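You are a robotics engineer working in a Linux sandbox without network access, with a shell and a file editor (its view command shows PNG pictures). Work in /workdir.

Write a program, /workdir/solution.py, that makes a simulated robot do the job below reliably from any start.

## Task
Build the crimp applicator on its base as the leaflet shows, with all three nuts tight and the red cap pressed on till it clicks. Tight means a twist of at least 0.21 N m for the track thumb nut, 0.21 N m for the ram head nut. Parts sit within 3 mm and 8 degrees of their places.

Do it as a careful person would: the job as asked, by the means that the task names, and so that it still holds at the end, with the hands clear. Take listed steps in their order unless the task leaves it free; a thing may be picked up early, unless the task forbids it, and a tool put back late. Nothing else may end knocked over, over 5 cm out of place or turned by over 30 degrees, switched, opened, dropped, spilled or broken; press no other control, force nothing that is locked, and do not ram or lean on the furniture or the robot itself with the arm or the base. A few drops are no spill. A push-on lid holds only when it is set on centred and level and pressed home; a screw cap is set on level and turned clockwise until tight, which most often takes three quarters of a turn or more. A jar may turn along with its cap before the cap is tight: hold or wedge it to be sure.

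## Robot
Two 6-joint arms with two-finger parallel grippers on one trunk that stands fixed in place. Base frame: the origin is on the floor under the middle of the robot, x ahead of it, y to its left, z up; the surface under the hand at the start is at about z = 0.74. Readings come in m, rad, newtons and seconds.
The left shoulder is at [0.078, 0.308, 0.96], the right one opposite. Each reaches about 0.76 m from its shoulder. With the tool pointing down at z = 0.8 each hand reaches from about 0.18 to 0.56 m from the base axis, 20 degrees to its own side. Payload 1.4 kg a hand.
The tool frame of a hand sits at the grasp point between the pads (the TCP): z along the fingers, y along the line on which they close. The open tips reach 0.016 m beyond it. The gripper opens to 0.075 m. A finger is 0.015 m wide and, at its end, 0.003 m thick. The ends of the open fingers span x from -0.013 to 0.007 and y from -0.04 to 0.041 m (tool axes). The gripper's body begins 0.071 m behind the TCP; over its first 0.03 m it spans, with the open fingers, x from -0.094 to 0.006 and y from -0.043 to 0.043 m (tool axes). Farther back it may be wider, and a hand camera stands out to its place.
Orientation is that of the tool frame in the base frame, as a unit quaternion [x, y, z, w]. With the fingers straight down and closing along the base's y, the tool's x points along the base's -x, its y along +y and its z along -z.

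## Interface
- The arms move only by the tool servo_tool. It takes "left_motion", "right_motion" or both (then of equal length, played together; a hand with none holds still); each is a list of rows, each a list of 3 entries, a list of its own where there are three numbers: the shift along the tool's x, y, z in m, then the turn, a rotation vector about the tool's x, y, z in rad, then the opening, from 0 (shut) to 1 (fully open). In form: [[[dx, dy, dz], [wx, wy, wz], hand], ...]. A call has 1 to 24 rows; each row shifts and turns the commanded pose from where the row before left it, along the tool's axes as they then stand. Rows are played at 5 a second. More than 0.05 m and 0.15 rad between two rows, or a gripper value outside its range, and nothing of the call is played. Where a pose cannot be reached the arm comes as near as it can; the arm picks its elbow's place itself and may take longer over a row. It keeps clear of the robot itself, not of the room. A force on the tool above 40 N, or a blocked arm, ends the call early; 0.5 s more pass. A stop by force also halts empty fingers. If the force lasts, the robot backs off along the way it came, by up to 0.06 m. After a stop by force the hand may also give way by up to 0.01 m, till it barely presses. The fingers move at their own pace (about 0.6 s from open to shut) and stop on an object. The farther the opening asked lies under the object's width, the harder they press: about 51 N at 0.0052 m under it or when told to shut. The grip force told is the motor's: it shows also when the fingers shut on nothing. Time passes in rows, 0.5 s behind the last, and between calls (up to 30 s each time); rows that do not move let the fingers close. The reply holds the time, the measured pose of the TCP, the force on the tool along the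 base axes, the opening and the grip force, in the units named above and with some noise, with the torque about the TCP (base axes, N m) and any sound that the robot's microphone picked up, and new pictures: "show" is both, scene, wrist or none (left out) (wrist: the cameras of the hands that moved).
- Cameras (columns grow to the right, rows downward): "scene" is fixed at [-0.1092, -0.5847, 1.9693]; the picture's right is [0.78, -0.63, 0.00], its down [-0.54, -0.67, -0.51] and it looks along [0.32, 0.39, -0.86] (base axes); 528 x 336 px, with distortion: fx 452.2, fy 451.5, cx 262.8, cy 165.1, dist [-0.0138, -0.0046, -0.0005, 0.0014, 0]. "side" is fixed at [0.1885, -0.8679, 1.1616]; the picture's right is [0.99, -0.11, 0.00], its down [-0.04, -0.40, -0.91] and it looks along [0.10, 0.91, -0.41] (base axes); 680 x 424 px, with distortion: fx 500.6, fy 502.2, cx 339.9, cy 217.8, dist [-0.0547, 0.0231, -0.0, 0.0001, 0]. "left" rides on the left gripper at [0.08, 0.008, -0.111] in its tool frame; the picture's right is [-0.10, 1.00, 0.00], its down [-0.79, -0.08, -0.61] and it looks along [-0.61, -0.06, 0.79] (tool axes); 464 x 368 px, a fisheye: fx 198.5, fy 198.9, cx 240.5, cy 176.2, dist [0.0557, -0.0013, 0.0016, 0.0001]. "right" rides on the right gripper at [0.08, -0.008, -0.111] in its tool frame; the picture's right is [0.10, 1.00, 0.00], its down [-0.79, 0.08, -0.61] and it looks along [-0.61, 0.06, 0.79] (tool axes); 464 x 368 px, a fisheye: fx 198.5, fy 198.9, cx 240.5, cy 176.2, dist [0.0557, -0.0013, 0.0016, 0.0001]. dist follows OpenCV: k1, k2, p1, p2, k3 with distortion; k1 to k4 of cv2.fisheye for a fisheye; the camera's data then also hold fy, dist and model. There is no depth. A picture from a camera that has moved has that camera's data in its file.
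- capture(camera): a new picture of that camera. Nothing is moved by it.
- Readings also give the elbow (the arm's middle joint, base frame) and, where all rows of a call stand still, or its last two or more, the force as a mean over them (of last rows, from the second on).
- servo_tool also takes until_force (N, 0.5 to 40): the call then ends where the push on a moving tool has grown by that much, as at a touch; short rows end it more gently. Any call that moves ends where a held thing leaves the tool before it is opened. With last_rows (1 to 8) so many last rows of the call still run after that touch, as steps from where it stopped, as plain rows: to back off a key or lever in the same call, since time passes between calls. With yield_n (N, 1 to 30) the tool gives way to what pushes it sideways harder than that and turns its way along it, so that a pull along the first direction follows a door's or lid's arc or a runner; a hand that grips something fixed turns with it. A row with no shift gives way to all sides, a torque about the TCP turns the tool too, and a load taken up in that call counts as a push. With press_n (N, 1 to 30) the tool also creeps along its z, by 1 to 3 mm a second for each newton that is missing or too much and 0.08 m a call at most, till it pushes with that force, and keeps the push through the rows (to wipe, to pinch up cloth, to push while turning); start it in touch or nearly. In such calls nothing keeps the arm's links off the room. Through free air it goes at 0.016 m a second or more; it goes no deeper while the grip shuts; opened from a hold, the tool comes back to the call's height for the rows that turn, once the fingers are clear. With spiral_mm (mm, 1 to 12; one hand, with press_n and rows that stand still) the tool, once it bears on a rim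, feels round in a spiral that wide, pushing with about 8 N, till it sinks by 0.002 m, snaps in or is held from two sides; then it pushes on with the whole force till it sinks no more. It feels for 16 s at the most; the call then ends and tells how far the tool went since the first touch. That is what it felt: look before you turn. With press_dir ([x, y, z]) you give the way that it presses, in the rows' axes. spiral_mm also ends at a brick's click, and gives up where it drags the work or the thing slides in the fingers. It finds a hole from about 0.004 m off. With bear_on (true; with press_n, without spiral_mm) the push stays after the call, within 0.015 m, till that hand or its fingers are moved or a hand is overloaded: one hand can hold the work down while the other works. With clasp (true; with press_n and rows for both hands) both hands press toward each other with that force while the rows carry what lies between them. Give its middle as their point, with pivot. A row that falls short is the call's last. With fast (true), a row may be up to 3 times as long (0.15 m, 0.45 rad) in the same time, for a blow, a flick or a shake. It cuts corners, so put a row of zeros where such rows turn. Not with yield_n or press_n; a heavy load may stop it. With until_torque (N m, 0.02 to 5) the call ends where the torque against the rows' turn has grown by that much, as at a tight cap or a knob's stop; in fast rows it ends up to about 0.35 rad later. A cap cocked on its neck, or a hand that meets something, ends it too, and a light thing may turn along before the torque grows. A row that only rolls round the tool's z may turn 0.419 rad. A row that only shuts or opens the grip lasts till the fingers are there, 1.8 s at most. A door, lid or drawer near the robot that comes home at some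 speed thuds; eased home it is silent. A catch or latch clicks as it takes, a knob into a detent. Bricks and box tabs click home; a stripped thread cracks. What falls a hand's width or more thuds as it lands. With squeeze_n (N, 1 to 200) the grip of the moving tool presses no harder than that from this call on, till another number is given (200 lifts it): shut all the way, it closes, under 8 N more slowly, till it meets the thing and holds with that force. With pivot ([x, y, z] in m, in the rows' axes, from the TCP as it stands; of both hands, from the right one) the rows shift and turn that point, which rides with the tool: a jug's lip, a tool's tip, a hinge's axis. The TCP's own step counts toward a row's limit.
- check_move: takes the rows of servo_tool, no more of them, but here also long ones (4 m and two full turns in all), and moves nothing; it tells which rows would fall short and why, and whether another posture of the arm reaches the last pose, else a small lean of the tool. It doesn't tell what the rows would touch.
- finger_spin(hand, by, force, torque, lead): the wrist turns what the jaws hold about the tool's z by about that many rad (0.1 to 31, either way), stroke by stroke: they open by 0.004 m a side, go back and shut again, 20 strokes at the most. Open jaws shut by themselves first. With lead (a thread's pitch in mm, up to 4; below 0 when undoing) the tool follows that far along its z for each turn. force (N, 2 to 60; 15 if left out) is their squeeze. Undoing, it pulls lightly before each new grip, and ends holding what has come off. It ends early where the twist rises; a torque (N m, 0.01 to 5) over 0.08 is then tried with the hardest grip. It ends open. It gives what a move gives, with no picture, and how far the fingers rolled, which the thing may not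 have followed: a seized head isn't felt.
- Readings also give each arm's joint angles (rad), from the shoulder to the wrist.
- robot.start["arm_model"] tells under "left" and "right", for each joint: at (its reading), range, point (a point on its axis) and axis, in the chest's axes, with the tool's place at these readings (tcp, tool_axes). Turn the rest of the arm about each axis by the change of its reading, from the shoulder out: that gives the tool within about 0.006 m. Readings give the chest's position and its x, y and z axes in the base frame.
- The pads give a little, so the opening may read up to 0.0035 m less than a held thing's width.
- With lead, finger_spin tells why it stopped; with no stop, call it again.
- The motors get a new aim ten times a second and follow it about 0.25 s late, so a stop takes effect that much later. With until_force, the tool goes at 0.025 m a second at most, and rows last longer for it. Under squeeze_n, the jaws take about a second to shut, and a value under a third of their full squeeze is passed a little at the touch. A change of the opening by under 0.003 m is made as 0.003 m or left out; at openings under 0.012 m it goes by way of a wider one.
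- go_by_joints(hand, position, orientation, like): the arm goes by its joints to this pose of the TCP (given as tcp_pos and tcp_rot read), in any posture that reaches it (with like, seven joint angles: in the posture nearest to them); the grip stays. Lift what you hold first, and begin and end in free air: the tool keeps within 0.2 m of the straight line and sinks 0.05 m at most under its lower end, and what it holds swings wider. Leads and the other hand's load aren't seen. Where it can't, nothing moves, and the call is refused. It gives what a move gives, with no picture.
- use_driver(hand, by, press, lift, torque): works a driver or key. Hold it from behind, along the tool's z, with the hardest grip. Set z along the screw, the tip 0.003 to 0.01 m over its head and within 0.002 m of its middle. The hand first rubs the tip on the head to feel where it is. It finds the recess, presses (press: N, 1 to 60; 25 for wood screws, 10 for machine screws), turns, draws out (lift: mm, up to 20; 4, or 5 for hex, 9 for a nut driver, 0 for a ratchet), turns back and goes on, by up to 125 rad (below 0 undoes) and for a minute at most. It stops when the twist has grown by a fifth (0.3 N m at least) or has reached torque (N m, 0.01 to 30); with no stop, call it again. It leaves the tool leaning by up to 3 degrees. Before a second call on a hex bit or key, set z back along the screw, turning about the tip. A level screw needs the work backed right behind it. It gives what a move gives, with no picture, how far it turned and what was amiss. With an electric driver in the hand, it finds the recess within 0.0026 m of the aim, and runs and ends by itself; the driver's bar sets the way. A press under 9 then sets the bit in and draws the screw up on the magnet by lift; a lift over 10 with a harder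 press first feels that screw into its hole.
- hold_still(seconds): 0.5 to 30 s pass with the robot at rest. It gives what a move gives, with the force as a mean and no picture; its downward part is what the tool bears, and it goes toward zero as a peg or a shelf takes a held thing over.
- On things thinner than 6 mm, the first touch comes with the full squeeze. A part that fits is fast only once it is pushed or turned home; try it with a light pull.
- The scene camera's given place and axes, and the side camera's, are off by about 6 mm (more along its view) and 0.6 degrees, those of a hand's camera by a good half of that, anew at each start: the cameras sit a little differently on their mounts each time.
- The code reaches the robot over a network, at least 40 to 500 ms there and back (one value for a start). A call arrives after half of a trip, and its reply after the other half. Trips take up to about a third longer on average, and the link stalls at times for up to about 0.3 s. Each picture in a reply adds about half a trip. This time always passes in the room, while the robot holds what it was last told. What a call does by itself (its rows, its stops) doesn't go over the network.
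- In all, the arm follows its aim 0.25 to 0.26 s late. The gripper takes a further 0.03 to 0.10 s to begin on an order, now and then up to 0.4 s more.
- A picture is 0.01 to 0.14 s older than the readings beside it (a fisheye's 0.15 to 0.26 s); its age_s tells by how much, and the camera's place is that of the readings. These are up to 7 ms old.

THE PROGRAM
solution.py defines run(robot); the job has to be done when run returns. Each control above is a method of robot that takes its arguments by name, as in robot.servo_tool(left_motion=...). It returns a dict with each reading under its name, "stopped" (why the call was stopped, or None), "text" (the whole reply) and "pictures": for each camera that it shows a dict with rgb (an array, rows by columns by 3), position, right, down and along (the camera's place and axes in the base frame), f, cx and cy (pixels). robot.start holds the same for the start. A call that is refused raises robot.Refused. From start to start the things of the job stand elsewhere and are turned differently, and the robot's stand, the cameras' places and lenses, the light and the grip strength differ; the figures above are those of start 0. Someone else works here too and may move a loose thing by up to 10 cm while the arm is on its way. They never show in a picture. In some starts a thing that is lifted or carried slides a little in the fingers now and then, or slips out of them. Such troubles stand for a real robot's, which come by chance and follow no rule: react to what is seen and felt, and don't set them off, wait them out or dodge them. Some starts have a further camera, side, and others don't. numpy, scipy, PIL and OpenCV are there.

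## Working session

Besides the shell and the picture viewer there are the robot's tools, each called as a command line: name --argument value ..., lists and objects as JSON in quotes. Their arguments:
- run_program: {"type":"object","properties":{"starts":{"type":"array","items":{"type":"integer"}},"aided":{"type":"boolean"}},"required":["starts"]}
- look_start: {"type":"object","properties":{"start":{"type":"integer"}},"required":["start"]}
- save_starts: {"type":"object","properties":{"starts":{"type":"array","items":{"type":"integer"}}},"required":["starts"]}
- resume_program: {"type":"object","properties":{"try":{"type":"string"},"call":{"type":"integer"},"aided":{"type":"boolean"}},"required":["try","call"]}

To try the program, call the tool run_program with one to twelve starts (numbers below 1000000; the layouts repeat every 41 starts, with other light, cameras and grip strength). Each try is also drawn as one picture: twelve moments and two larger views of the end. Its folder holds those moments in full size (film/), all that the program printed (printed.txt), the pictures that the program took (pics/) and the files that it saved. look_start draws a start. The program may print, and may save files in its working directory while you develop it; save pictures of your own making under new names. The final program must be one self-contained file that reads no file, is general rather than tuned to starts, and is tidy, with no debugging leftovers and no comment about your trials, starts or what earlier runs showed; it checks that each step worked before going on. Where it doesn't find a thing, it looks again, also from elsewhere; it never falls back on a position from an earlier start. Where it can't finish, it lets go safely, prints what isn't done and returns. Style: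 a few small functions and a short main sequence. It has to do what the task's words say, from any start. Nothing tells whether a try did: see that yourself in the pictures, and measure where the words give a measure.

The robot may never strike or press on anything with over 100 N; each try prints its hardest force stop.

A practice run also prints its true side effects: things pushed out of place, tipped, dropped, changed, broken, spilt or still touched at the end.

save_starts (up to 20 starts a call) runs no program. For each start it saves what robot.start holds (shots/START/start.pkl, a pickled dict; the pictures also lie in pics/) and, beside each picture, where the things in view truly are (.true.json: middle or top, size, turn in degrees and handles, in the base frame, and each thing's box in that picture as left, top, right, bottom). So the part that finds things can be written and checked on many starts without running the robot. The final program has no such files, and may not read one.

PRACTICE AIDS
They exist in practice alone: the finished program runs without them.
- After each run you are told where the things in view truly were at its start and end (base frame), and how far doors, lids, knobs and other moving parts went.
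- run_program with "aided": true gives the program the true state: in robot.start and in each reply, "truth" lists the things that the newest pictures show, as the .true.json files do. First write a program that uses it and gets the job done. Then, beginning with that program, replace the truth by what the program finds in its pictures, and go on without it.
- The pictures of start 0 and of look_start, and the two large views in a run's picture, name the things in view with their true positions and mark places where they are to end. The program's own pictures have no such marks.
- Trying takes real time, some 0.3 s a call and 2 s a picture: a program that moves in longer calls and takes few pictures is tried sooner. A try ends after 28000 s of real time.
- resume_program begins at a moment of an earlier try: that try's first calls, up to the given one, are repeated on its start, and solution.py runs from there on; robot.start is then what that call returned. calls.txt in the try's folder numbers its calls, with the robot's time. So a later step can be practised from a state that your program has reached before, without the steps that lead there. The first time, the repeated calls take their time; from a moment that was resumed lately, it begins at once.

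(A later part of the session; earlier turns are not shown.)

View /workdir/runs/040_start17/film.png

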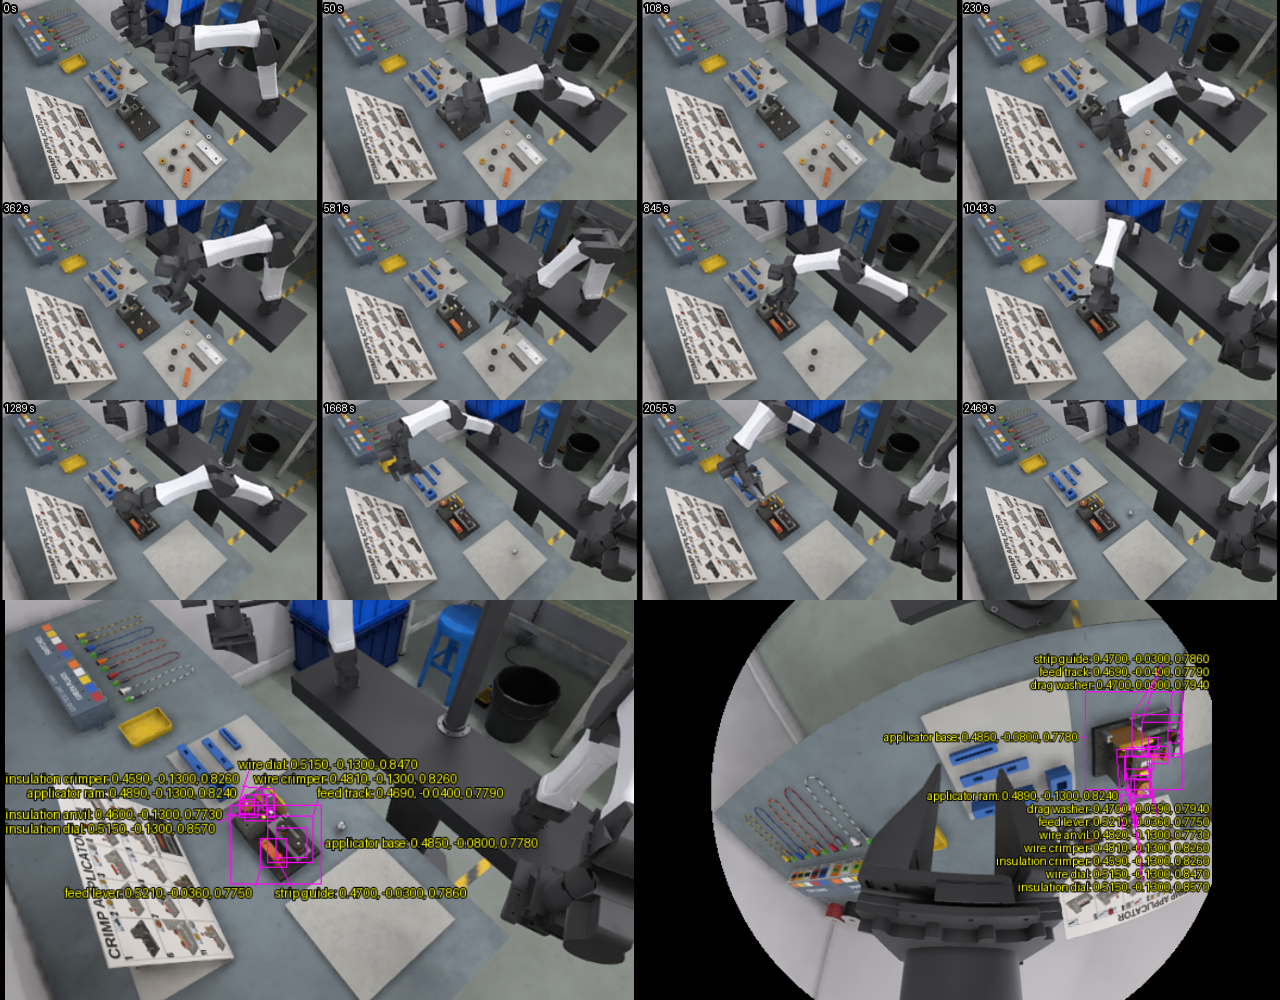

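```bash
cd /workdir && cat dev/devtools.py && sed -n '/STEP 19 head nut attempt 5/,$p' runs/040_start17/log.txt | cut -c1-200 | head -60; ls runs/040_start17 | head -50
```

```text
import pickle, time, os, sys
np.set_printoptions(precision=2, suppress=True, linewidth=220)
T0 = time.time()
NOTE_FILE, LIMIT = [None], [2600]


def note(*words, **kw):
    if NOTE_FILE[0] is None:
        NOTE_FILE[0] = open("log.txt", "w") if "runs" in os.getcwd() else sys.stdout
    print("%4d" % (time.time() - T0), *words, file=NOTE_FILE[0], flush=True, **kw)


def save(name, rgb):
    cv2.imwrite(name, np.ascontiguousarray(np.clip(rgb, 0, 255).astype(np.uint8)[..., ::-1]))


def tiles(ims, c):
    ims = list(ims)
    while len(ims) % c:
        ims.append(ims[0] * 0)
    return np.vstack([np.hstack(ims[i:i + c]) for i in range(0, len(ims), c)])


def closeup(view, centre, half, things=(), n=400, gamma=0.75, others=()):
    d = unit(np.asarray(centre) - view.eye)
    u = unit(np.cross(d, UP if abs(d[2]) < 0.98 else (1, 0, 0))); v = np.cross(d, u)
    g = np.linspace(-half, half, n)
    m = view.project(centre + g[None, :, None] * u + g[:, None, None] * v).astype(np.float32)
    im = cv2.remap(view.image, m, None, cv2.INTER_CUBIC)
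    im = (255 * (np.clip(im, 0, 255) / 255) ** gamma).astype(np.uint8)
    for k, (shape, at) in enumerate(things):
        P = carry(at, view.visible(shape, at, [t for j, t in enumerate(things) if j != k] + list(others))[0]) - view.eye
        P = P[P @ d > 0.01]
        P = P / (P @ d)[:, None] * norm(centre - view.eye)
        for q in (np.c_[P @ u, P @ v] + half) / (2 * half) * (n - 1):
            if np.abs(q).max() < 2000:
                cv2.circle(im, (int(q[0] * 16), int(q[1] * 16)), 13, ((0, 255, 0), (255, 0, 255), (0, 255, 255))[k % 3], -1, cv2.LINE_AA, 4)
    return im


class Counted:
    def __init__(self, robot, first=0):
        self.robot, self.calls, self.start, self.Refused, self.pics = robot, first, robot.start, robot.Refused, None

    def __getattr__(self, name):
        if name.startswith("__"):
        def call(**kw):
            self.calls += 1
            if time.time() - T0 > LIMIT[0] or os.path.exists("/workdir/STOP"):
                raise SystemExit("time limit")
            return getattr(self.robot, name)(**kw)
        return call


def checkpoint(name, bench):
    robot = bench.arms[0].robot
    state = dict(calls=robot.calls, pics=getattr(robot, "pics", None) or {s: robot.start["pictures"][s] for s in ("left", "right")}, arms=[{k: v for k, v in a.__dict__.items() if k not in ("robot", "reply", "load", "sight")} for a in bench.arms],
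                 base=bench.base, first_base=bench.first_base, boards=bench.boards, loose=[(p.kind.name, p.at, p.merit) for p in bench.loose],
                 seated=[STEPS.index(s) for s in bench.seated], stale=bench.stale)
    if state["pics"]["left"]["rgb"].size > 10:
        state["pics"] = {s: dict(p, rgb=np.zeros_like(p["rgb"])[:1, :1], shape=p["rgb"].shape) for s, p in state["pics"].items()}
    pickle.dump(state, open(f"cp_{name}.pkl", "wb"))
    note("CHECKPOINT", name, robot.calls)


def restore(robot, path):
    state = pickle.load(open(path, "rb")) if isinstance(path, str) else path
    robot = Counted(robot, state["calls"])
    robot.pics = state.get("pics") or {s: pickle.load(open("/workdir/shots/37/start.pkl", "rb"))["pictures"][s] for s in ("left", "right")}
    arms = []
    for d in state["arms"]:
        a = Arm.__new__(Arm); a.heard = ""; a.__dict__.update(d, robot=robot, load=None, reply=robot.start); arms.append(a)
        pic = robot.pics[a.side]
        a.sight = View(dict(pic, rgb=np.zeros(pic.get("shape", pic["rgb"].shape), np.uint8)), a.told_mount)
    bench = Bench(arms, state["first_base"])
    kinds = {s.kind.name: s.kind for s in STEPS}
    bench.base, bench.boards, bench.stale = state["base"], state["boards"], state.get("stale", False)
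    bench.loose = [Part(kinds[n], at, *(rest or [1.0])) for n, at, *rest in state["loose"]]
    bench.seated = [STEPS[i] for i in state["seated"]]
    return bench


def note_parts(bench, parts=None):
    note("parts", " | ".join("%s %.2f %s t%.0f" % (p.kind.name, p.merit, str((carry(inverse(bench.first_base), p.centre)[:2] / MM).round().astype(int).tolist()).replace(" ", ""),
                                                    np.arccos(np.clip(p.at[2, 2], -1, 1)) / DEG) for p in parts or bench.loose))


def truth_note(bench, arm, kind, at):
    same = [t for t in getattr(arm, "truth", None) or [] if kind.name.split()[-1] in t["name"] and kind.name.split()[0] in t["name"]]
    if not same:
        return ""
    t = min(same, key=lambda t: norm(np.array(t["centre"]) - kind.centre(at)))
    return "TRUTH d %s tilt %s/%.0f" % (((kind.centre(at) - t["centre"]) / MM).round(1), t.get("tilt"), np.arccos(np.clip(at[2, 2], -1, 1)) / DEG)


def mmdeg(step):
    return np.r_[step[:3] / MM, step[3:] / DEG]


IMS = []


def show(view, shape, at, more=(), half=None):
    half = half or max(0.03, 0.6 * norm(np.ptp(shape.bounds, axis=0)))
    IMS.append(closeup(view, carry(at, shape.bounds.mean(0)), half, [(shape, at), *more], 240))
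    if "runs" in os.getcwd():
        save("sheet%d.png" % ((len(IMS) - 1) // 24), tiles(IMS[(len(IMS) - 1) // 24 * 24:], 6))


def record(arm, reply):
    arm.truth = reply.get("truth")
    if "runs" in os.getcwd() and hasattr(arm.robot, "calls"):
        picture = dict(reply["pictures"][arm.side])
        picture["rgb"] = cv2.imencode(".png", picture["rgb"])[1]
        with open("views.pkl", "ab") as f:
            pickle.dump(dict(call=arm.robot.calls, side=arm.side, picture=picture, at=arm.hand @ arm.mount, hand=arm.hand, width=arm.width, truth=reply.get("truth"),
                             load=arm.load and (arm.load.kind.name, arm.load.in_hand)), f)


def recorded(run):
    out = []
    with open(f"/workdir/runs/{run}/views.pkl", "rb") as f:
        while True:
            try:
                d = pickle.load(f)
            except EOFError:
                return out
            d["picture"]["rgb"] = cv2.imdecode(d["picture"]["rgb"], 1)
            out.append(d)


def as_view(d):
    return View(d["picture"], d["at"], [(hand_shape(round(d["width"] / MM)), d["hand"])])


def held_truth(arm, base):
    truth, kind = getattr(arm, "truth", None) or [], arm.load.kind
    tb = [t for t in truth if "base" in t["name"]]
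    same = [t for t in truth if kind.name.split()[-1] in t["name"] and kind.name.split()[0] in t["name"]]
    if tb and same:
        tb = shift(*tb[0]["centre"][:2], TABLE_Z) @ turn("z", (tb[0]["yaw"] + 90) * DEG)
        mine = kind.centre(inverse(base) @ arm.hand @ arm.load.in_hand)
        note("  TRUE error", min((mine - carry(inverse(tb), np.array(t["centre"])) for t in same), key=norm) / MM)
1407 STEP 19 head nut attempt 5
1412   slid? 0.25/0.26 0.25/0.25 [ 0.36  0.57  0.64 -0.15  0.74 -0.12]
1412   held 0.25 like 0.26 89 [ 0.49  0.45  0.16 -0.05 -0.08  0.01]
1414   set down [-1.16 -0.59 -1.29 -0.45  0.33 -0.01] [-1.  -0.2  3. ]
1423   choices 12 [(1.39, 0.44, 0.72, 'L', 179), (1.24, 0.44, 0.71, 'f', 178), (0.8, 0.22, 0.37, 'L', 0), (0.77, 0.2, 0.38, 'L', 0)]
1423   examined head nut 0.44 like 0.72 287 moved 5.6 True 
1424 plan head nut share 0.0 lean 0 13.7 [('left', 0, 1, 135.0, -1, [0.38, 0.23, 0.76], [-1.0, 0.0, 0.0]), ('right', 0, 2, 45.0, 0, [0.51, -0.13, 0.86], [0.0, 0.0, 1.0])]
1427   hover 0.46 like 0.57 136 [-0.98  1.24 -0.92 -0.11  0.09  0.03]
1428    reach [ 1.37  0.93 -0.4   0.   -0.23 -0.34] [-0.7  0.7  0.8]
1428   shut [ 1.03  0.97 -0.01 -0.04 -0.1  -0.22] width 26.1 of 27.5
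1429   slid? 0.41/0.50 0.42/0.50 [ 0.99  0.13 -1.46 -0.12  0.19  0.25]
1429   held 0.41 like 0.50 102 [ 0.19  0.05 -0.14 -0.1   0.29  0.1 ]
1430   lifted [-0.27  0.1  35.92 -0.1  -0.15  0.01] [-1.3 -0.8 -2. ] w 26.1
1435   held 0.48 like 0.61 102 [ 0.13 -0.02  0.15  0.11 -0.84 -0.1 ]
1437   set down [-0.17 -0.3   2.2  -0.3   0.36  0.1 ] [1.7 1.1 3.9]
1444   choices 32 [(1.21, 0.41, 0.68, 'L', 89), (1.18, 0.41, 0.65, 'L', 89), (1.14, 0.37, 0.66, 'L', 89), (1.14, 0.38, 0.64, 'L', 89)]
1444   examined head nut 0.41 like 0.68 243 moved 5.7 True 
1445 plan head nut share 0.0 lean 0 4.8 [('right', 0, 2, 45.0, 0, [0.51, -0.13, 0.86], [0.0, 0.0, 1.0])]
1449   hover 0.32 like 0.67 105 [ 0.5  -3.82  0.18 -0.1   0.02  0.55]
1450    reach [-1.87 -1.92 -1.06  0.06 -0.21 -0.13] [-0.6 -2.9  0.9]
1451    reach [-2.61 -1.51 -0.66  0.07 -0.37 -0.22] [ 0.1  0.3 -0.2]
1451    reach [ 0.38 -1.01 -1.    0.04  0.21  0.19] [ 0.4 -0.2  1. ]
1451   shut [-0.08 -1.07 -0.82  0.06  0.08  0.14] width 26.9 of 27.5
1452   held 0.46 like 0.65 87 [-0.8   0.17  0.2  -0.12  1.06 -0.13]
1453   lifted [-0.62 -3.49 27.38 -0.85  0.66 -0.09] [ 0.5 -0.2 -1.3] w 26.9
1458   base 0.55 143 [ 1.   -0.05  0.51 -0.15  0.03 -0.07]
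1458   ram 0.62 25 [-0.45  0.    0.07  0.04 -0.59 -0.37]
1458   held 0.44 like 0.84 88 [ 0.08 -0.02 -0.37  0.04 -0.44  0.04]
1460   peck aim [ 0.01 -0.05  0.  ] got [-0.38 -0.34  0.03] h -3.3 F [-1.6 -0.1  3.9]
1462   base 0.51 152 [ 0.05 -0.05 -1.11 -0.25  0.15  0.04]
1462   ram 0.55 27 [-0.39 -0.03  0.04  0.08 -0.56 -0.3 ]
1462   held 0.48 like 0.83 88 [ 0.09 -0.09  0.    0.05 -0.19  0.06]
1462   depth by camera 1.5
1467   peck aim [0.36 0.05 0.  ] got [ 0.51 -0.42 -0.03] h -2.9 F [-0.9 -0.3  4.5]
1468   base 0.51 155 [ 0.66 -0.27 -0.85 -0.24  0.16 -0.01]
1468   ram 0.54 28 [-0.4  -0.05  0.05  0.1  -0.55 -0.29]
1468   held 0.49 like 0.83 88 [-0.    0.    0.01 -0.01  0.03 -0.01]
1468   depth by camera 1.5
1472   peck aim [0.08 0.57 0.  ] got [1.33 1.55 0.03] h 1.6 F [ 1.2 -0.6  5.3]
1475   peck aim [-0.35  0.35  0.  ] got [-0.78 -0.16  0.01] h -3.0 F [-2.2  0.9  4.8]
1477   base 0.52 163 [-0.03  0.01 -0.96 -0.38  0.13  0.09]
1477   ram 0.48 27 [-0.45 -0.1   0.05  0.19 -0.62 -0.18]
1477   held 0.49 like 0.83 88 [ 0.01  0.04 -0.04 -0.04 -0.13 -0.05]
1477   depth by camera 1.7
1482   peck aim [0.08 0.57 0.  ] got [-0.52  0.3   0.06] h -2.7 F [ 0.2 -0.9  4.5]
1484   base 0.5 161 [-0.08  0.48 -1.18 -0.34  0.14  0.05]
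1484   ram 0.52 27 [-0.39 -0.03  0.05  0.09 -0.54  0.07]
1484   held 0.49 like 0.83 88 [-0.01 -0.   -0.   -0.01 -0.02 -0.  ]
1484   depth by camera 1.3
1488   peck aim [ 0.8 -0.8  0. ] got [1.38 0.94 0.06] h 1.2 F [ 0.4 -0.7  5.7]
1491   peck aim [ 0.71 -1.34  0.  ] got [ 1.6  -1.23  0.02] h 1.3 F [ 0.  -1.3  5.1]
1494   peck aim [-0.66 -1.54  0.  ] got [-1.22 -0.87  0.11] h 1.2 F [-1.6  0.   5.5]
1497   base 0.55 149 [-0.37  1.3   0.63 -0.19  0.11  0.15]
1497   ram 0.6 23 [-0.43 -0.01  0.06  0.03 -0.58  0.3 ]
1497   held 0.46 like 0.77 88 [-0.02  0.02  0.02 -0.03  0.01 -0.03]
1500   peck aim [ 0.23 -0.05  0.  ] got [ 0.36 -1.05 -0.11] h -2.9 F [-0.6 -0.2  4.6]
1501   base 0.51 166 [-0.23  0.58 -0.93 -0.22  0.19  0.08]
1501   ram 0.5 30 [-0.52 -0.05  0.07  0.13 -0.69 -0.19]
1502   held 0.48 like 0.83 88 [ 0.01 -0.05 -0.02  0.09 -0.05  0.09]
1502   depth by camera 1.3
calls.txt
cp_0.pkl
cp_1.pkl
cp_10.pkl
cp_11.pkl
cp_12.pkl
cp_13.pkl
cp_14.pkl
cp_15.pkl
cp_16.pkl
cp_17.pkl
cp_18.pkl
cp_2.pkl
cp_3.pkl
cp_4.pkl
cp_5.pkl
cp_6.pkl
cp_7.pkl
cp_8.pkl
cp_9.pkl
cp_start.pkl
film
film.png
log.txt
pics
printed.txt
sheet0.png
sheet1.png
sheet2.png
sheet3.png
sheet4.png
sheet5.png
sheet6.png
sheet7.png
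sheet8.png
solution.py
truth.pkl
views.pkl
```

```bash
cd /workdir && cat src/j_looking.py src/l_handling.py
```

```text
# ---------------------------------------------------------------- taking a closer look

@lru_cache(None)
def lookouts(sign):
    """Many poses of the hand over the table, from which to choose where to look from."""
    low, high = (0.2, -0.62, 0.79, -2.6, -1.4, -0.4), (0.64, 0.62, 1.0, 2.6, 0.4, 0.4)
    x, y, z, yaw, pitch, roll = np.random.default_rng(0).uniform(low, high, (200000, 6)).T
    hands = shift(x, y, z) @ turn("z", yaw) @ turn("y", pitch) @ turn("x", roll) @ FINGERS_DOWN
    hands = hands[joint_room(backward(sign, hands)) > 0.1]
    rooms = [clearance(hand_with_camera(75), batch, [(TABLE, shift(z=TABLE_Z)), (TRUNK, np.eye(4))], 0.03)
             for batch in np.array_split(hands, 40)]
    return hands[np.concatenate(rooms) >= 0.03]


def vantage(arm, bench, target, eyes=(), without=None, size=15 * MM):
    """A posture from which the camera sees the target from near by, and from another side than the given eyes."""
    hands, other = lookouts(arm.sign), bench.other(arm)
    wrists, other_wrist = (poses[..., 1, :] @ inverse(WRIST_TO_TCP)[:, 3] for poses in (hands, other.hand))
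    rays = target - hands[:, :3] @ arm.mount[:, 3]
    ahead = np.sum(unit(rays) * (hands[:, :3, :3] @ arm.mount[:3, 2]), 1)
    costs = norm(rays) / 0.03 + 3 * (1 - ahead) + 3 * norm(hands[:, :3, 3] - arm.hand[:3, 3])
    costs += 0.3 * (3 - np.sum(hands[:, :3, :3] * arm.hand[:3, :3], (1, 2))) + 8 * np.maximum(unit(rays)[:, 2] + 0.5, 0)
    for eye in eyes:
        costs += 6 * np.cos(angle_between(rays, target - eye)) ** 2
    order = np.flatnonzero((ahead > 0.6) & (arm.sign * (other_wrist - wrists) > 0.12))
    order = order[np.argsort(costs[order])]
    compass = np.array([(0, 0, 0), (1, 0, 0), (-1, 0, 0), (0, 1, 0), (0, -1, 0)])
    points, frame = target + size * (0.8 * compass + 0.5 * norm(compass)[:, None] * UP), target + (size + 10 * MM) * compass
    obstacles, screens = bench.obstacles(arm), placed_planes(bench.things(without) + other.body()[:1])
    found = []
    for batch in np.split(order[:6000], range(150, min(len(order), 6000), 150)):
        batch = batch[arm.would_see(hands[batch], frame).all(1)]
        for things in (obstacles[-3:], obstacles[:-3]):
            batch = batch[clearance(hand_with_camera(75), hands[batch], things, 0.028) >= 0.028]
        found += [(costs[i] + 10 * hidden(target - rays[i], points, screens).mean(), i) for i in batch]
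        if len(found) > 60 or (found and len(batch) and min(found)[0] <= costs[batch[-1]]):
            break
    for _, i in sorted(found):
        if joint_room(arm.joints_for(hands[i])) > 0.02:
            return arm.joints_for(hands[i])
    raise Trouble(f"the {arm.side} camera can't get a view")


def look_at(arm, bench, target, eyes=(), without=None, size=15 * MM):
    arm.travel(vantage(arm, bench, target, eyes, without, size), bench.obstacles(arm), OPENING)
    return arm.look()


def survey_postures(arm, bench, count, views):
    """Postures high over this arm's half of the table, from which the camera best sees what the views have not."""
    xs, ys = np.meshgrid(np.arange(-0.24, 0.16, 0.022), np.arange(-0.03, 0.5 if views else 0.46, 0.022))
    points = carry(bench.first_base, np.c_[xs.ravel(), -arm.sign * ys.ravel(), np.full(xs.size, 0.012)])
    screens = placed_planes([thing for thing in bench.things()[3:] if np.ptp(thing[0].bounds, axis=0)[2] > 0.03])
    hands = lookouts(arm.sign)
    cameras = hands @ arm.mount
    keep = (cameras[:, 2, 2] < -0.7) & (cameras[:, 2, 3] < TABLE_Z + 0.27) & (arm.sign * hands[:, 1, 3] < 0.03)
    keep[keep] = carry(hands[keep], hand_with_camera(75).vertices)[..., 2].min(1) > TABLE_Z + 0.135
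    hands = bench.dice.permutation(hands[keep])[:400]
    hands = hands[clearance(hand_with_camera(75), hands, bench.obstacles(arm), 0.02) >= 0.02]
    hands = hands[joint_room(arm.joints_for(hands)) > 0.03]
    hands = np.concatenate([[view.at @ inverse(arm.mount) for view in views], hands]) if views else hands
    eyes = (hands @ arm.mount)[:, :3, 3]
    shown = np.array([arm.would_see(hand[None], points)[0] & ~hidden(eye, points, screens, -4 * MM) for hand, eye in zip(hands, eyes)])
    worth = shown * np.minimum((0.2 / norm(points - eyes[:, None])) ** 3, 0.5)
    unseen, chosen = np.ones(len(points)), []
    for number in range(len(views) + count):
        chosen.append(number if number < len(views) else (worth @ unseen ** 2).argmax())
        unseen *= 1 - worth[chosen[-1]]
        worth = worth * np.minimum(norm(eyes - eyes[chosen[-1]]) / 0.1, 1)[:, None] if number >= len(views) else worth
    return shortest_tour(arm.joints, list(arm.joints_for(hands[chosen[len(views):]])))


def look_round(bench, arm, count, views):
    """Adds pictures of this arm's half of the table to the views."""
    bench.call_on(arm)
    for number, joints in enumerate(survey_postures(arm, bench, count, views)):
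        arm.travel(joints, bench.obstacles(arm) + [(CLUTTER, bench.first_base)] * (number > 0), OPENING)
        views.append(arm.look())


def survey(bench):
    """Finds the boards and all loose parts afresh, and looks again for those that are not clearly seen."""
    sides = [], []
    for side, board in enumerate((LEFT_BOARD, RACK)):
        look_round(bench, bench.arms[side], 7, sides[side])
        found = find_board(sides[side], board, bench.boards[side], bench.applicator())
        note("board", found.support, mmdeg(gap(found.at, bench.boards[side])))
        bench.boards[side] = found.at if found.support > 0.15 else bench.boards[side]
    tall = [part for part in bench.loose if part.kind in (GUARD, WIRE_CRIMPER, INSULATION_CRIMPER)]
    for part in bench.loose:
        part.at, part.merit = bench.boards[1] @ HOMES[part.kind] if part in tall else part.at, 0
    locate(bench, sum(sides, []), tall, 0.02)
    locate(bench, sum(sides, []), [part for part in bench.loose if part.merit < 0.4], 0.34)
    note_parts(bench)
    doubtful = [part for part in bench.loose if part.merit < 0.45 or bench.times_missed(part.kind, part.at)]
    if doubtful:
        for side in (1, 0):
            look_round(bench, bench.arms[side], 4, sides[side])
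        locate(bench, sum(sides, []), doubtful, 0.6)
        note_parts(bench, doubtful)
    bench.stale = False


def levelled(bench, kind, at):
    """The nearest pose in which the part lies in one of its ways on the table, a board or the base's plate."""
    ups = products(kind.ways, kind.alike)[:, 2, :3] @ at[:3, :3].T
    up, middle = ups[ups[:, 2].argmax()], pose(kind.centre(at))
    flat = nudged(middle, np.r_[0, 0, 0, unit(np.cross(up, UP)) * angle_between(up, UP)]) @ inverse(middle) @ at
    return raised(flat, TABLE_Z + floor_heights(bench, kind.centre(flat)[None])[0] - kind.lowest(flat))


def readings(bench, part, views, guess, merit):
    """Fits of the part that start from the guess, level and leaning: their worth, merit, fit and whether it is level."""
    kind = part.kind
    if bench.at_home(kind, guess):
        starts = [(guess, spread((2, 2, 0.5), 1.5), True)]
    else:
        starts = [(levelled(bench, kind, guess), spread((3, 3, 0.5), (0.4, 0.4, 8)), True), (guess, spread(3, 8), False)]
    for at, doubt, level in starts:
        found = fit(kind.shape, at, views, doubt, bench.things(part), WIDE, view_error=SURVEY_ERROR)
        points = carry(found.at, kind.shape.filling)
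        sunk = np.mean(points[:, 2] < TABLE_Z + floor_heights(bench, points) - 2.5 * MM) > 0.06
        likelihood = 0.6 if sunk else 1 if level else 0.87
        yield likelihood * found.merit * found.count / (found.count + 10) + 0.4 * merit, merit, found, level


def recognise(bench, part, views):
    """The fit that the close views bear out best among the part's ways to lie, and whether it is level in that one."""
    kind, rng, choices = part.kind, np.random.default_rng(0), []
    for merit, _, guess in hypotheses(bench, views, [part], max(20 * MM, kind.size / 3), 2)[:5] + [(0.8 * part.merit, kind, part.at)]:
        choices += readings(bench, part, views, guess, merit)
    for _ in range(10):
        _, merit, found, level = max(choices, key=lambda choice: choice[0])
        if found.likeness < 0.7 and not bench.at_home(kind, found.at):
            middle, step = pose(kind.centre(found.at)), rng.normal(size=6) * spread(2, min(12, 0.8 / kind.size))
            choices += readings(bench, part, views, nudged(middle, step) @ inverse(middle) @ found.at, merit)
    note("  choices", len(choices), [(round(float(c[0]), 2), round(float(c[2].support), 2), round(float(c[2].likeness), 2), "L" if c[3] else "f", int(np.arccos(np.clip(c[2].at[2, 2], -1, 1)) / DEG)) for c in sorted(choices, key=lambda c: -c[0])[:4]])
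    return max(choices, key=lambda choice: choice[0])[2:]


def examine(bench, part, attempt):
    """Looks at the part from near by and from two sides, to learn just how it lies."""
    arm, views = bench.arms[int(part.centre[1] < bench.base[1, 3])], []
    bench.call_on(arm)
    for _ in range(2):
        views.append(look_at(arm, bench, part.centre, [view.eye for view in views], part, min(part.kind.size / 2, 0.045)))
    found, level = recognise(bench, part, views)
    moved = norm(part.kind.centre(found.at) - part.centre)
    note("  examined", part.kind.name, "%.2f" % found.support, "like %.2f" % found.likeness, found.count, "moved %.1f" % (moved / MM), level, truth_note(bench, arm, part.kind, found.at))
    for view in views:
        show(view, part.shape, found.at)
    if found.likeness < 0.48 - 0.02 * attempt:
        bench.misses.append((part.kind, part.centre))
        raise Surprise(f"the {part.kind.name} is not where it was")
    part.at, part.level = raised(found.at, max(TABLE_Z - part.kind.lowest(found.at), 0)), level
    if moved > 12 * MM and not attempt:
        raise Surprise(f"the {part.kind.name} has moved")


# ---------------------------------------------------------------- taking parts and setting them down

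STAND_OFF = 32 * MM
TOUCH = 9.0


def close_error(kind, across):
    """How far off a close view may be; the smaller the part, the less its size tells of its distance."""
    return spread((across, across, 0.07 / kind.size), across / 3)


def fit_held(arm, view, others, swing=1.0):
    """Measures where the held part is in the hand; it may have slid or swung between the pads."""
    part, pads, error = arm.load, arm.hand @ shift(z=FINGER_TIP - 4 * MM), close_error(arm.load.kind, 0.15)
    swing = max(swing, 1 if part.kind.size < 0.065 else 3)

    def fit_near(in_hand, millimetres, degrees, tries):
        at = arm.hand @ in_hand
        return best_fit(part.shape, at, [view], swayed(at, pads, spread(millimetres, degrees)), others, tries, error)

    found = fit_near(part.as_taken, (1.5, 0.4, 0.7), (0.7, swing, 0.7), 3)
    if np.abs(gap(part.in_hand, part.as_taken) / spread(1, 2)).max() > 1:
        last = fit_near(part.in_hand, (1.5, 0.4, 0.7), (0.7, swing, 0.7), 3)
        found = last if last.merit > 1.05 * found.merit else found
    if found.support < 0.42:
        slid = fit_near(part.in_hand, (4, 0.5, 3), (1, 7, 1.5), 16)
        note("  slid?", "%.2f/%.2f %.2f/%.2f" % (found.support, found.likeness, slid.support, slid.likeness), mmdeg(gap(inverse(arm.hand) @ slid.at, part.in_hand)))
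        found = slid if slid.merit > max(1.2 * found.merit + 0.05, 0.9) else found
    note("  held", round(found.support, 2), "like %.2f" % found.likeness, found.count, mmdeg(gap(inverse(arm.hand) @ found.at, part.in_hand)))
    if found.merit > 0.65:
        part.in_hand = inverse(arm.hand) @ found.at


def stand_off(bench, arm, hand, width):
    """Brings the hand to where it can go straight on to the pose, and returns the camera's view from there."""
    bench.call_on(arm)
    joints = arm.joints_for(hand @ shift(z=-STAND_OFF))
    joints = joints if joint_room(joints) > 0 else arm.joints_for(raised(hand, 0.03))
    roomy = (wide for wide in (0.045, 0.032) if wide > width and arm.bulk(joints[None], bench.things(), wide)[0] > 7 * MM)
    arm.travel(joints, bench.obstacles(arm), next(roomy, width))
    return arm.look()


def pinch(arm, goal, width):
    """From the stand-off: goes to the pose and shuts the fingers on something of that width."""
    try:
        arm.glide(goal @ shift(z=-0.022), grip=(width + TAKING_SLACK) / OPENING, rest=1)
        for number in range(3):
            droop = arm.droop
            arm.glide(goal, pace=5 * MM, rest=1 + (number == 0))
            miss = gap(inverse(goal) @ arm.hand, np.eye(4))
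            note("   reach", mmdeg(miss), arm.force)
            if arm.force[2] > TOUCH and arm.hand[2, 3] > goal[2, 3] + MM:
                arm.droop = droop
                arm.glide(raised(goal, arm.hand[2, 3] - goal[2, 3] + 1.5 * MM), free=False, rest=1)
                note("   touched", mmdeg(gap(inverse(goal) @ arm.hand, np.eye(4))), arm.force)
                break
            if norm(miss[:3] * [1, 0.6, 1]) < 1.7 * MM:
                break
        arm.open_to(0, rest=1)
        note("  shut", mmdeg(gap(inverse(goal) @ arm.hand, np.eye(4))), "width %.1f of %.1f" % (arm.width / MM, width / MM))
        if not -3.5 * MM < arm.width - width < 2 * MM:
            raise Trouble("the fingers missed their hold")
    except Trouble:
        withdraw(arm, max(width + TAKING_SLACK, arm.width + 4 * MM))
        raise


def take(bench, part, move, attempt):
    arm, lift = move.arm, bench.lift(part)
    view = stand_off(bench, arm, part.at @ move.hold, move.width + TAKING_SLACK)
    doubt = spread((2, 2, 1), (0.3, 0.3, 2)) if part.level else spread((2, 2, 1.2), 2.5)
    found = best_fit(part.shape, part.at, [view], swayed(part.at, pose(part.centre), doubt), bench.things(part), 6, close_error(part.kind, 0.3))
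    note("  hover", round(found.support, 2), "like %.2f" % found.likeness, found.count, mmdeg(gap(found.at, part.at)))
    show(view, part.shape, found.at)
    if found.merit < 0.65 - 0.04 * attempt:
        bench.misses.append((part.kind, part.centre))
        raise (Surprise if attempt % 2 else Trouble)(f"the {part.kind.name} is not under the hand")
    goal = found.at @ move.hold
    pinch(arm, goal, move.width)
    slip = gap(inverse(arm.hand) @ goal, np.eye(4)) * [1, 0, 1, 0, 1, 0]
    part.in_hand = part.as_taken = nudged(np.eye(4), slip) @ inverse(move.hold)
    bench.loose.remove(part)
    arm.load = part
    view = arm.look()
    fit_held(arm, view, bench.things(), 1 if part.level else 4)
    show(view, part.shape, arm.hand @ part.in_hand)
    start = arm.hand
    arm.glide(raised(start, lift + 6 * MM), pace=8 * MM, free=False, rest=1)
    note("  lifted", mmdeg(gap(arm.hand, start)), arm.force, "w %.1f" % (arm.width / MM))


def withdraw(arm, width):
    """Opens the fingers to the width and draws them back."""
    for _ in range(3):
        if arm.width < min(width, OPENING) - 2.5 * MM:
            arm.open_to(width, rest=1)
    arm.load = None
    try:
        path = arm.straight(arm.hand, arm.hand @ shift(z=-STAND_OFF), 8 * MM)
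    except Trouble:
        path = arm.between(arm.joints, arm.exits(arm.joints)[0], 8 * MM)
    arm.follow(path, width / OPENING, free=False, rest=0)


def let_go(arm, slack):
    """Eases off, opens the fingers by the slack and draws them back."""
    width = arm.width + 1 * MM + slack
    arm.send([arm.joints + arm.droop] * 2, [arm.grip, width / OPENING], rest=0)
    arm.read(arm.reply)
    withdraw(arm, width)


def set_down(bench, arm, at):
    part = arm.load
    part.at = at
    arm.travel(arm.joints_for(raised(at, bench.lift(part)) @ inverse(part.in_hand)), bench.obstacles(arm))
    view = arm.look()
    fit_held(arm, view, [])
    show(view, part.shape, arm.hand @ part.in_hand)
    goal = at @ inverse(part.in_hand)
    arm.glide(goal, pace=4 * MM, free=False, rest=0)
    arm.bear(arm.joints_for(goal), -2.0 * UP)
    note("  set down", mmdeg(gap(arm.hand, goal)), arm.force)
    part.at = pose(gap(arm.hand, goal)[:3] * [1, 1, 0]) @ at
    bench.loose.append(part)
    let_go(arm, TAKING_SLACK)


def set_aside(bench, arm):
    """Puts the held part on a free spot, or else back where it was."""
    part = arm.load
    poses = products(pose(free_spots(bench, part)), ROUND, part.kind.resting(np.zeros(3), np.array(part.kind.rests)), part.kind.alike[::2])
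    best = handiest(bench, arm, poses, TAKING_SLACK, 30 * MM) if len(poses) else None
    set_down(bench, arm, part.at if best is None else poses[best])
```

```bash
cd /workdir && cat src/m_mounting.py src/n_screwing.py; grep -h -A14 -E "STEP (11|12|19) " runs/040_start17/log.txt | grep -E "peck|depth" | head; for r in 037_start37 038_start37 038_start4; do echo $r; sed -n '/STEP 19 head nut attempt 0/,$p' runs/$r/log.txt | grep -E "peck|depth" | head -6; done
```

```text
# ---------------------------------------------------------------- setting a held part on its pins or in its slot

CATCH, SCATTER = 1.1 * MM, 0.8 * MM
WIND_UP = FRICTION * np.array([-2.5, -2.5, -0.5, 1, 1, 0])[:, None]


def stud_base(bench, step, view):
    """The base's pose as the view has it; for the parts that go on the ram, as the ram tells it, which has some play."""
    base = bench.see_base(view)
    if step.entry < RAM_TOP:
        return base
    others = [(shape, base @ inverse(bench.base) @ at) for shape, at in bench.applicator(RAM_STEP)]
    found = fit(RAM.shape, base @ RAM_STEP.seat, [view], spread((0.4, 0.4, 0.3), (0.5, 0.5, 1.3)), others)
    note("  ram", round(found.support, 2), found.count, mmdeg(gap(found.at, base @ RAM_STEP.seat)))
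    return found.at @ inverse(RAM_STEP.seat) if found.support > 0.3 else base


class Mounting:
    """A held part on its way into its place. Heights are those of its underside over the table, in mm."""

    def __init__(self, bench, arm, step, spin):
        self.bench, self.arm, self.step, self.spin, self.part = bench, arm, step, spin, arm.load
        self.base, self.belief = bench.base, np.ones(700)

    def hand_for(self, height, offset=(0, 0, 0)):
        over = shift(offset[0], offset[1], (height - self.step.place[2]) * MM) @ self.step.seat @ turn("z", offset[2])
        return self.base @ over @ self.spin @ inverse(self.part.in_hand)

    @property
    def pose(self):
        return inverse(self.base @ self.step.seat) @ self.arm.hand @ self.part.in_hand @ inverse(self.spin)

    @property
    def height(self):
        return self.pose[2, 3] / MM + self.step.place[2]

    @property
    def offset(self):
        return np.r_[self.pose[:2, 3], heading(self.pose)]

    def measure(self):
        """Finds the base and the held part in one picture, so that the arm's own errors drop out."""
        arm, view = self.arm, self.arm.look()
        self.base = stud_base(self.bench, self.step, view)
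        others = [(shape, self.base @ inverse(self.bench.base) @ at) for shape, at in self.bench.applicator()]
        fit_held(arm, view, others)
        show(view, self.part.shape, arm.hand @ self.part.in_hand, [(BASE, self.base)])
        held_truth(arm, self.base)

    def peck(self, offset, force=4.0):
        """Brings every joint to its angle from the same side, then lowers the part by the shoulder alone."""
        arm, goal = self.arm, self.hand_for(self.step.entry, offset)
        joints = arm.joints_for(goal)
        joints = arm.joints_for(goal @ inverse(arm.hand_at(joints, 1.0)) @ arm.hand_at(joints))
        aim = arm.aim_for(joints)
        lower = aim + SHOULDER * (FRICTION[1] + np.array([-0.5, 0, 0.4])[:, None] * DEG)
        press = lower[-1] + arm.strain(joints, -force * UP)
        if not arm.send([*(aim - 0.7 * DEG * SHOULDER + WIND_UP), *lower, press], rest=1):
            raise Trouble("the part met something hard")
        arm.pass_through(joints - DEG)
        arm.read(arm.reply)

    @property
    def depth(self):
        return self.step.entry - self.height

    @property
    def is_home(self):
        return self.height < self.step.place[2] + 2.5

    def seen_depth(self):
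        """How far the part is in by the camera, which the arm's give does not deceive."""
        base = self.base
        self.measure()
        depth, self.base = self.depth, base
        note("  depth by camera %.1f" % depth)
        return depth

    def is_in(self):
        return self.depth >= 6.5 or (self.depth > 2 and self.seen_depth() > 2.8)

    def enter(self):
        """Pecks where the hole is likeliest to be, given the pecks that failed, till the part sinks in."""
        span = 0 if self.part.kind.is_round else self.step.span * MM
        ray = self.base[:3, :3].T @ (self.arm.hand @ self.arm.mount)[:3, 2]
        rng = np.random.default_rng(0)
        errors = np.vstack([np.diag([0.6 * MM, 0.6 * MM, 0.6 * DEG * (span > 0)]), 1.3 * MM * ray * [1, 1, 0]])
        holes = rng.normal(size=(len(self.belief), 4)) @ errors * rng.choice([1, 1, 2.2], (len(self.belief), 1))

        def chance(aims, blur):
            apart = aims[..., None, :] - holes
            miss = np.hypot(np.abs(apart[..., 0]) + np.abs(apart[..., 2]) * span, apart[..., 1])
            return 0.9 / (1 + np.exp(np.minimum((miss - CATCH) / blur, 50)))

        self.belief, drift = np.sqrt(self.belief), np.zeros(3)
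        for count in range(1, 9):
            aim = holes[(chance(holes, 0.6 * SCATTER) @ self.belief).argmax()]
            self.peck(aim - drift)
            note("  peck aim", aim / (MM, MM, DEG), "got", self.offset / (MM, MM, DEG), "h %.1f" % (self.height - self.step.entry), "F", self.arm.force)
            if self.is_in() or self.height > self.step.entry + 6:
                return self.height < self.step.entry and norm(self.offset[:2]) < 7 * MM
            miss = self.offset - aim
            drift += miss * (0.8 if norm(miss[:2]) > 3 * MM else 1 / (count + 1))
            self.belief *= 1 - chance(self.offset, 0.25 * MM)
        return False

    def sink(self, height, offset, force=4.0, shake=0):
        path = self.arm.straight(self.hand_for(self.height, offset), self.hand_for(max(height, self.step.place[2]), offset), 4 * MM)
        if not shake:
            self.arm.follow(path, free=False, rest=0)
        self.arm.bear(path[-1], -force * UP, shake)
        note("  lower", self.offset / (MM, MM, DEG), "h %.1f" % (self.height - self.step.place[2]), "F", self.arm.force)

    def lower(self):
        """Takes the part down its pins or slot, shaking it past what it catches on. Tells if it got well in."""
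        entry, seat, offset = self.step.entry, self.step.place[2], self.offset
        for shake in (0, 1):
            if self.depth < 9:
                self.sink(entry - 12, offset, shake=shake)
        if self.depth < 9 and self.seen_depth() < 5.5:
            return False
        if not self.is_home:
            self.sink(seat, offset)
        for shake, share in ((1, 0), (2, -0.5)):
            if not self.is_home:
                height = self.height
                self.arm.glide(self.hand_for(min(height + 4, entry - 6), share * offset), free=False, rest=0)
                self.sink(height - 6 * shake, share * offset, 4.0 + 2 * shake, shake)
                if not self.is_home and self.height < height - 4:
                    self.sink(seat, share * offset)
        return True

    def press_home(self):
        """Pushes ever harder till the part is heard to snap on."""
        for force in (5, 8, 11, 15, 19, 24):
            if "snap" not in self.arm.heard:
                self.arm.bear(self.arm.joints_for(self.hand_for(self.step.place[2], self.offset)), -force * UP)
                note("  press", force, self.offset / (MM, MM, DEG), "h %.1f" % (self.height - self.step.place[2]), "F", self.arm.force)
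        if "snap" not in self.arm.heard:
            raise Trouble(f"the {self.part.kind.name} does not click")

    def come_over(self):
        """Brings the part over its place, by way of a look from above all that stands on the base."""
        arm, hover = self.arm, self.step.entry + HOVER
        rise = max(carry(at, shape.vertices)[:, 2].max() for shape, at in self.bench.applicator()) - TABLE_Z - hover * MM
        self.bench.call_on(arm)
        if rise > 0:
            arm.travel(arm.exits(arm.joints_for(self.hand_for(hover)))[int(rise > 0.02)], self.bench.obstacles(arm))
            self.measure()
        arm.travel(arm.joints_for(self.hand_for(hover)), self.bench.obstacles(arm))

    def go_up(self):
        with contextlib.suppress(Trouble):
            self.arm.glide(raised(self.arm.hand, (self.step.entry + HOVER - self.height) * MM), pace=5 * MM, free=False)

    def go_in(self, last_try):
        """Puts the part in from over its place. Tells whether it can be let go of."""
        self.measure()
        if not self.enter():
            return False
        if self.part.kind is CAP:
            self.press_home()
        if self.part.kind in (CAP, *NUTS):
            return True
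        if not self.lower():
            return False
        whole = self.step.entry - self.step.place[2]
        return self.is_home or self.seen_depth() > (min(8, whole - 3) if last_try else whole - 3)

    def run(self):
        """Puts the part in and lets go of it. Tells whether it was felt to reach its seat."""
        self.arm.heard = ""
        self.come_over()
        try:
            for attempt in range(3):
                if attempt:
                    self.go_up()
                    self.arm.glide(self.hand_for(self.step.entry + HOVER), pace=5 * MM)
                if self.go_in(attempt == 2):
                    break
            else:
                raise Trouble(f"the {self.part.kind.name} does not go in")
        except Trouble:
            self.go_up()
            raise
        felt_home = self.is_home
        self.bench.seated.append(self.step)
        self.bench.turns = 0.0
        let_go(self.arm, LEAVING_SLACK)
        return felt_home


def seat_fits(bench, step, view):
    """The part's fits in the view: in its seat, and at steps higher up on its pins or in its slot."""
    base = bench.see_base(view)
    seat, others = base @ step.seat, [(shape, base @ inverse(bench.base) @ at) for shape, at in bench.applicator(step)]
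    fits = [fit(step.kind.shape, raised(seat, height * MM), [view], spread((0.4, 0.4, 0.8), (1.5, 1.5, 1.5)), others, (3, 2, 2, 1.5, 1.5))
            for height in (0, *np.arange(5, step.entry - step.place[2] + 4, 2.5))]
    note("  seat", fits[0].count, mmdeg(gap(fits[0].at, seat)), "like %.2f" % fits[0].likeness, np.array([each.support for each in fits]))
    show(view, step.kind.shape, fits[0].at)
    return fits


def check_seat(bench, arm, step, felt_home):
    """Makes sure by the camera that the part sits in its place; if it does not, it counts as loose again."""
    centre, views, fits = step.kind.centre(bench.base @ step.seat), [], []
    for number in range(3):
        views.append(look_at(arm, bench, centre, [view.eye for view in views], step) if number else arm.look())
        with contextlib.suppress(Surprise):
            fits.append(seat_fits(bench, step, views[-1]))
            low, *highs = np.mean([[each.support for each in row] for row in fits], 0)
            if low > (max(0.25, max(highs) - 0.08) if felt_home else max(0.3, *highs)) and fits[-1][0].likeness > 0.35:
                return
    if not fits:
        raise Surprise("the base is not where it was")
    caught = max(highs) > max(low + (0.15 if felt_home else 0.05), 0.28)
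    if caught or max(row[0].likeness for row in fits) < (0.25 if felt_home else 0.4):
        bench.seated.remove(step)
        bench.loose.append(Part(step.kind, fits[-1][1 + np.argmax(highs)].at, float(caught), level=False))
        raise (Trouble if caught else Surprise)(f"the {step.kind.name} is not in its seat")


# ---------------------------------------------------------------- screwing a nut down

SNUG, TIGHT = 0.18, 0.36
THREAD_TURNS, PITCH = 6.2, 1 * MM
STROKE_SLACK = 11 * MM
STROKE_PACE = np.array([0.05, 0.08, 0.12, 0.15, 0.15, 0.4])


def stroke_rows(joints):
    """How many rows it takes from each posture to the next, for the hand to stay on its arc."""
    return np.abs(np.diff(joints, axis=0) / STROKE_PACE).max(1)


def best_stroke(bench, step):
    """The arm, the hold and the two ends of the stroke that turns the seated nut fastest, well within reach."""
    seat = bench.base @ step.seat
    station = Station(bench, step.kind, seat, bench.things(step), STROKE_SLACK, 10 * MM)
    holds, _, own = grasps(step.kind)
    choices, best = np.flatnonzero(np.arange(len(own)) // len(TILTS) == 1), (np.inf,)
    for side, grasp in itertools.product((0, 1), choices):
        station.check(grasp)
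        joints = np.tile(bench.arms[side].joints_for(raised(seat, 3 * MM) @ ROUND @ holds[grasp]), (2, 1))
        costs, rows = np.tile(station.costs[side, grasp], 2), stroke_rows(joints)
        costs[~((joints[:, 2] > 0.7) & (np.abs(joints[:, 3:5]).max(1) < 1.38))] = np.inf
        for first, count in itertools.product(np.flatnonzero(np.isfinite(costs[:len(ROUND)])), range(1, 14)):
            cost = 3 * (12 + 2 * rows[first:first + count].sum()) / count + costs[first:first + count + 1].max() / 2
            if cost < best[0]:
                best = cost, bench.arms[side], holds[grasp], first * 15 * DEG, (first + count) * 15 * DEG
    if len(best) == 1:
        raise Trouble(f"no hand can turn the {step.kind.name}")
    return best[1:]


class Screwing:
    """A hand at a nut that sits on its thread. Angles are those of the hand about the thread."""

    def __init__(self, bench, step):
        self.bench, self.step, self.width = bench, step, grasps(step.kind)[1][0]
        self.arm, self.hold, self.low, self.high = best_stroke(bench, step)
        note("screw", self.arm.side, self.low / DEG, self.high / DEG, "tilt", np.arccos(-self.hold[2, 2]) / DEG)
        self.seat, self.stops = bench.base @ step.seat, 0

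    @property
    def angle(self):
        middle = (self.low + self.high) / 2
        return middle + heading(inverse(self.seat @ turn("z", middle)) @ self.arm.hand @ inverse(self.hold))

    def hands(self, angles):
        return raised(self.seat, 0.6 * PITCH * max(THREAD_TURNS - 1 - self.bench.turns, 0)) @ turn("z", angles) @ self.hold

    def arc(self, start, end, pace, force=0.0):
        """The motor aims that take the hand from one angle to the other while it bears down with the force."""
        arm, angles = self.arm, np.linspace(start, end, 30)
        rows = np.r_[0, np.cumsum(np.maximum(stroke_rows(arm.joints_for(self.hands(angles))), abs(end - start) / 29 / pace))]
        path = arm.joints_for(self.hands(np.interp(np.linspace(0, rows[-1], int(rows[-1]) + 2), rows, angles)))
        return path[1:] + arm.droop + FRICTION * np.sign(np.diff(path, axis=0)) + [arm.strain(each, -force * UP) for each in path[1:]]

    def regrip(self):
        """Opens the fingers, goes back to the stroke's beginning and shuts them."""
        arm, back, wide = self.arm, self.arc(self.angle, self.high, 0.4), (self.width + STROKE_SLACK) / OPENING
        played = arm.send([backward(arm.sign, arm.aim), *back, back[-1], back[-1]], [wide] * (len(back) + 2) + [0], 0, fast=True)
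        arm.read(arm.reply)
        if not played or abs(arm.width - self.width) > 4 * MM:
            raise Trouble(f"the {self.step.kind.name} is not between the fingers")

    def stroke(self):
        """Turns the nut: fast till it is snug, then slowly. Counts how often in a row the twist has stopped the hand."""
        arm = self.arm
        if self.stops:
            played = arm.send(self.arc(self.high, max(self.low, self.high - 1.2), 0.06, 2), rest=0, until_torque=TIGHT)
        else:
            played = arm.send(self.arc(self.high, self.low, 0.4, 2), rest=0, fast=True, until_torque=SNUG)
        arm.read(arm.reply)
        self.bench.turns += (self.high - self.angle) / (2 * np.pi)
        self.stops = 0 if played else self.stops + 1
        note("   stroke %.0f total %.2f" % ((self.high - self.angle) / DEG, self.bench.turns), self.stops, (inverse(self.hands(0) @ inverse(self.hold)) @ arm.hand @ inverse(self.hold))[:3, 3] / MM, "w %.1f" % (arm.width / MM), arm.force, arm.reply[arm.side + "_ft_torque"])
        if not played and "torque" not in arm.stop:
            raise Trouble(f"the hand is stopped in turning the {self.step.kind.name}")

    def run(self):
        """Screws the nut down till it withstands the twist for tight again and again. Returns the arm that did it."""
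        arm, bench, wide = self.arm, self.bench, self.width + STROKE_SLACK
        view = stand_off(bench, arm, self.hands(self.high), wide)
        self.seat = stud_base(bench, self.step, view) @ self.step.seat
        show(view, self.step.kind.shape, self.seat)
        try:
            arm.glide(self.hands(self.high), pace=6 * MM, grip=wide / OPENING)
            for _ in range(int((THREAD_TURNS + 2) * 2 * np.pi / (self.high - self.low)) + 8):
                self.regrip()
                self.stroke()
                if self.stops >= (3 if bench.turns > THREAD_TURNS - 1.5 else 7):
                    return arm
        finally:
            withdraw(arm, wide)
        raise Trouble(f"the {self.step.kind.name} does not come tight")
 543   peck aim [ 0.01 -0.13  0.  ] got [ 0.19  0.23 -0.02] h -5.5 F [ 0.9 -0.7  4.5]
 544   depth by camera 4.0
 656   peck aim [-0.01 -0.06  0.  ] got [-0.92 -0.4   0.13] h -5.6 F [-1.9 -0.4  3. ]
1584   peck aim [ 0.02 -0.05  0.  ] got [1.61 2.68 0.09] h 1.5 F [-3.7 -0.4  5.4]
1587   peck aim [ 0.02 -0.05  0.  ] got [ 0.19 -1.16  0.1 ] h -2.6 F [-1.9  0.1  4.6]
1588   depth by camera 1.5
1593   peck aim [-0.06  0.28  0.  ] got [-0.73 -0.48 -0.12] h -2.6 F [-1.2 -0.2  4. ]
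1595   depth by camera 1.3
037_start37
038_start37
1126   peck aim [-0.04  0.01  0.  ] got [-0.34 -1.37 -0.03] h 0.3 F [-1.8 -0.7  4.9]
1131   peck aim [0.29 0.27 0.  ] got [ 0.23  0.43 -0.06] h -3.4 F [-0.5 -1.6  3.2]
1134   depth by camera 2.1
1141   peck aim [0.86 0.46 0.  ] got [-0.45  0.98  0.04] h -3.8 F [2.2 0.6 6.5]
1144   depth by camera 3.3
038_start4
```

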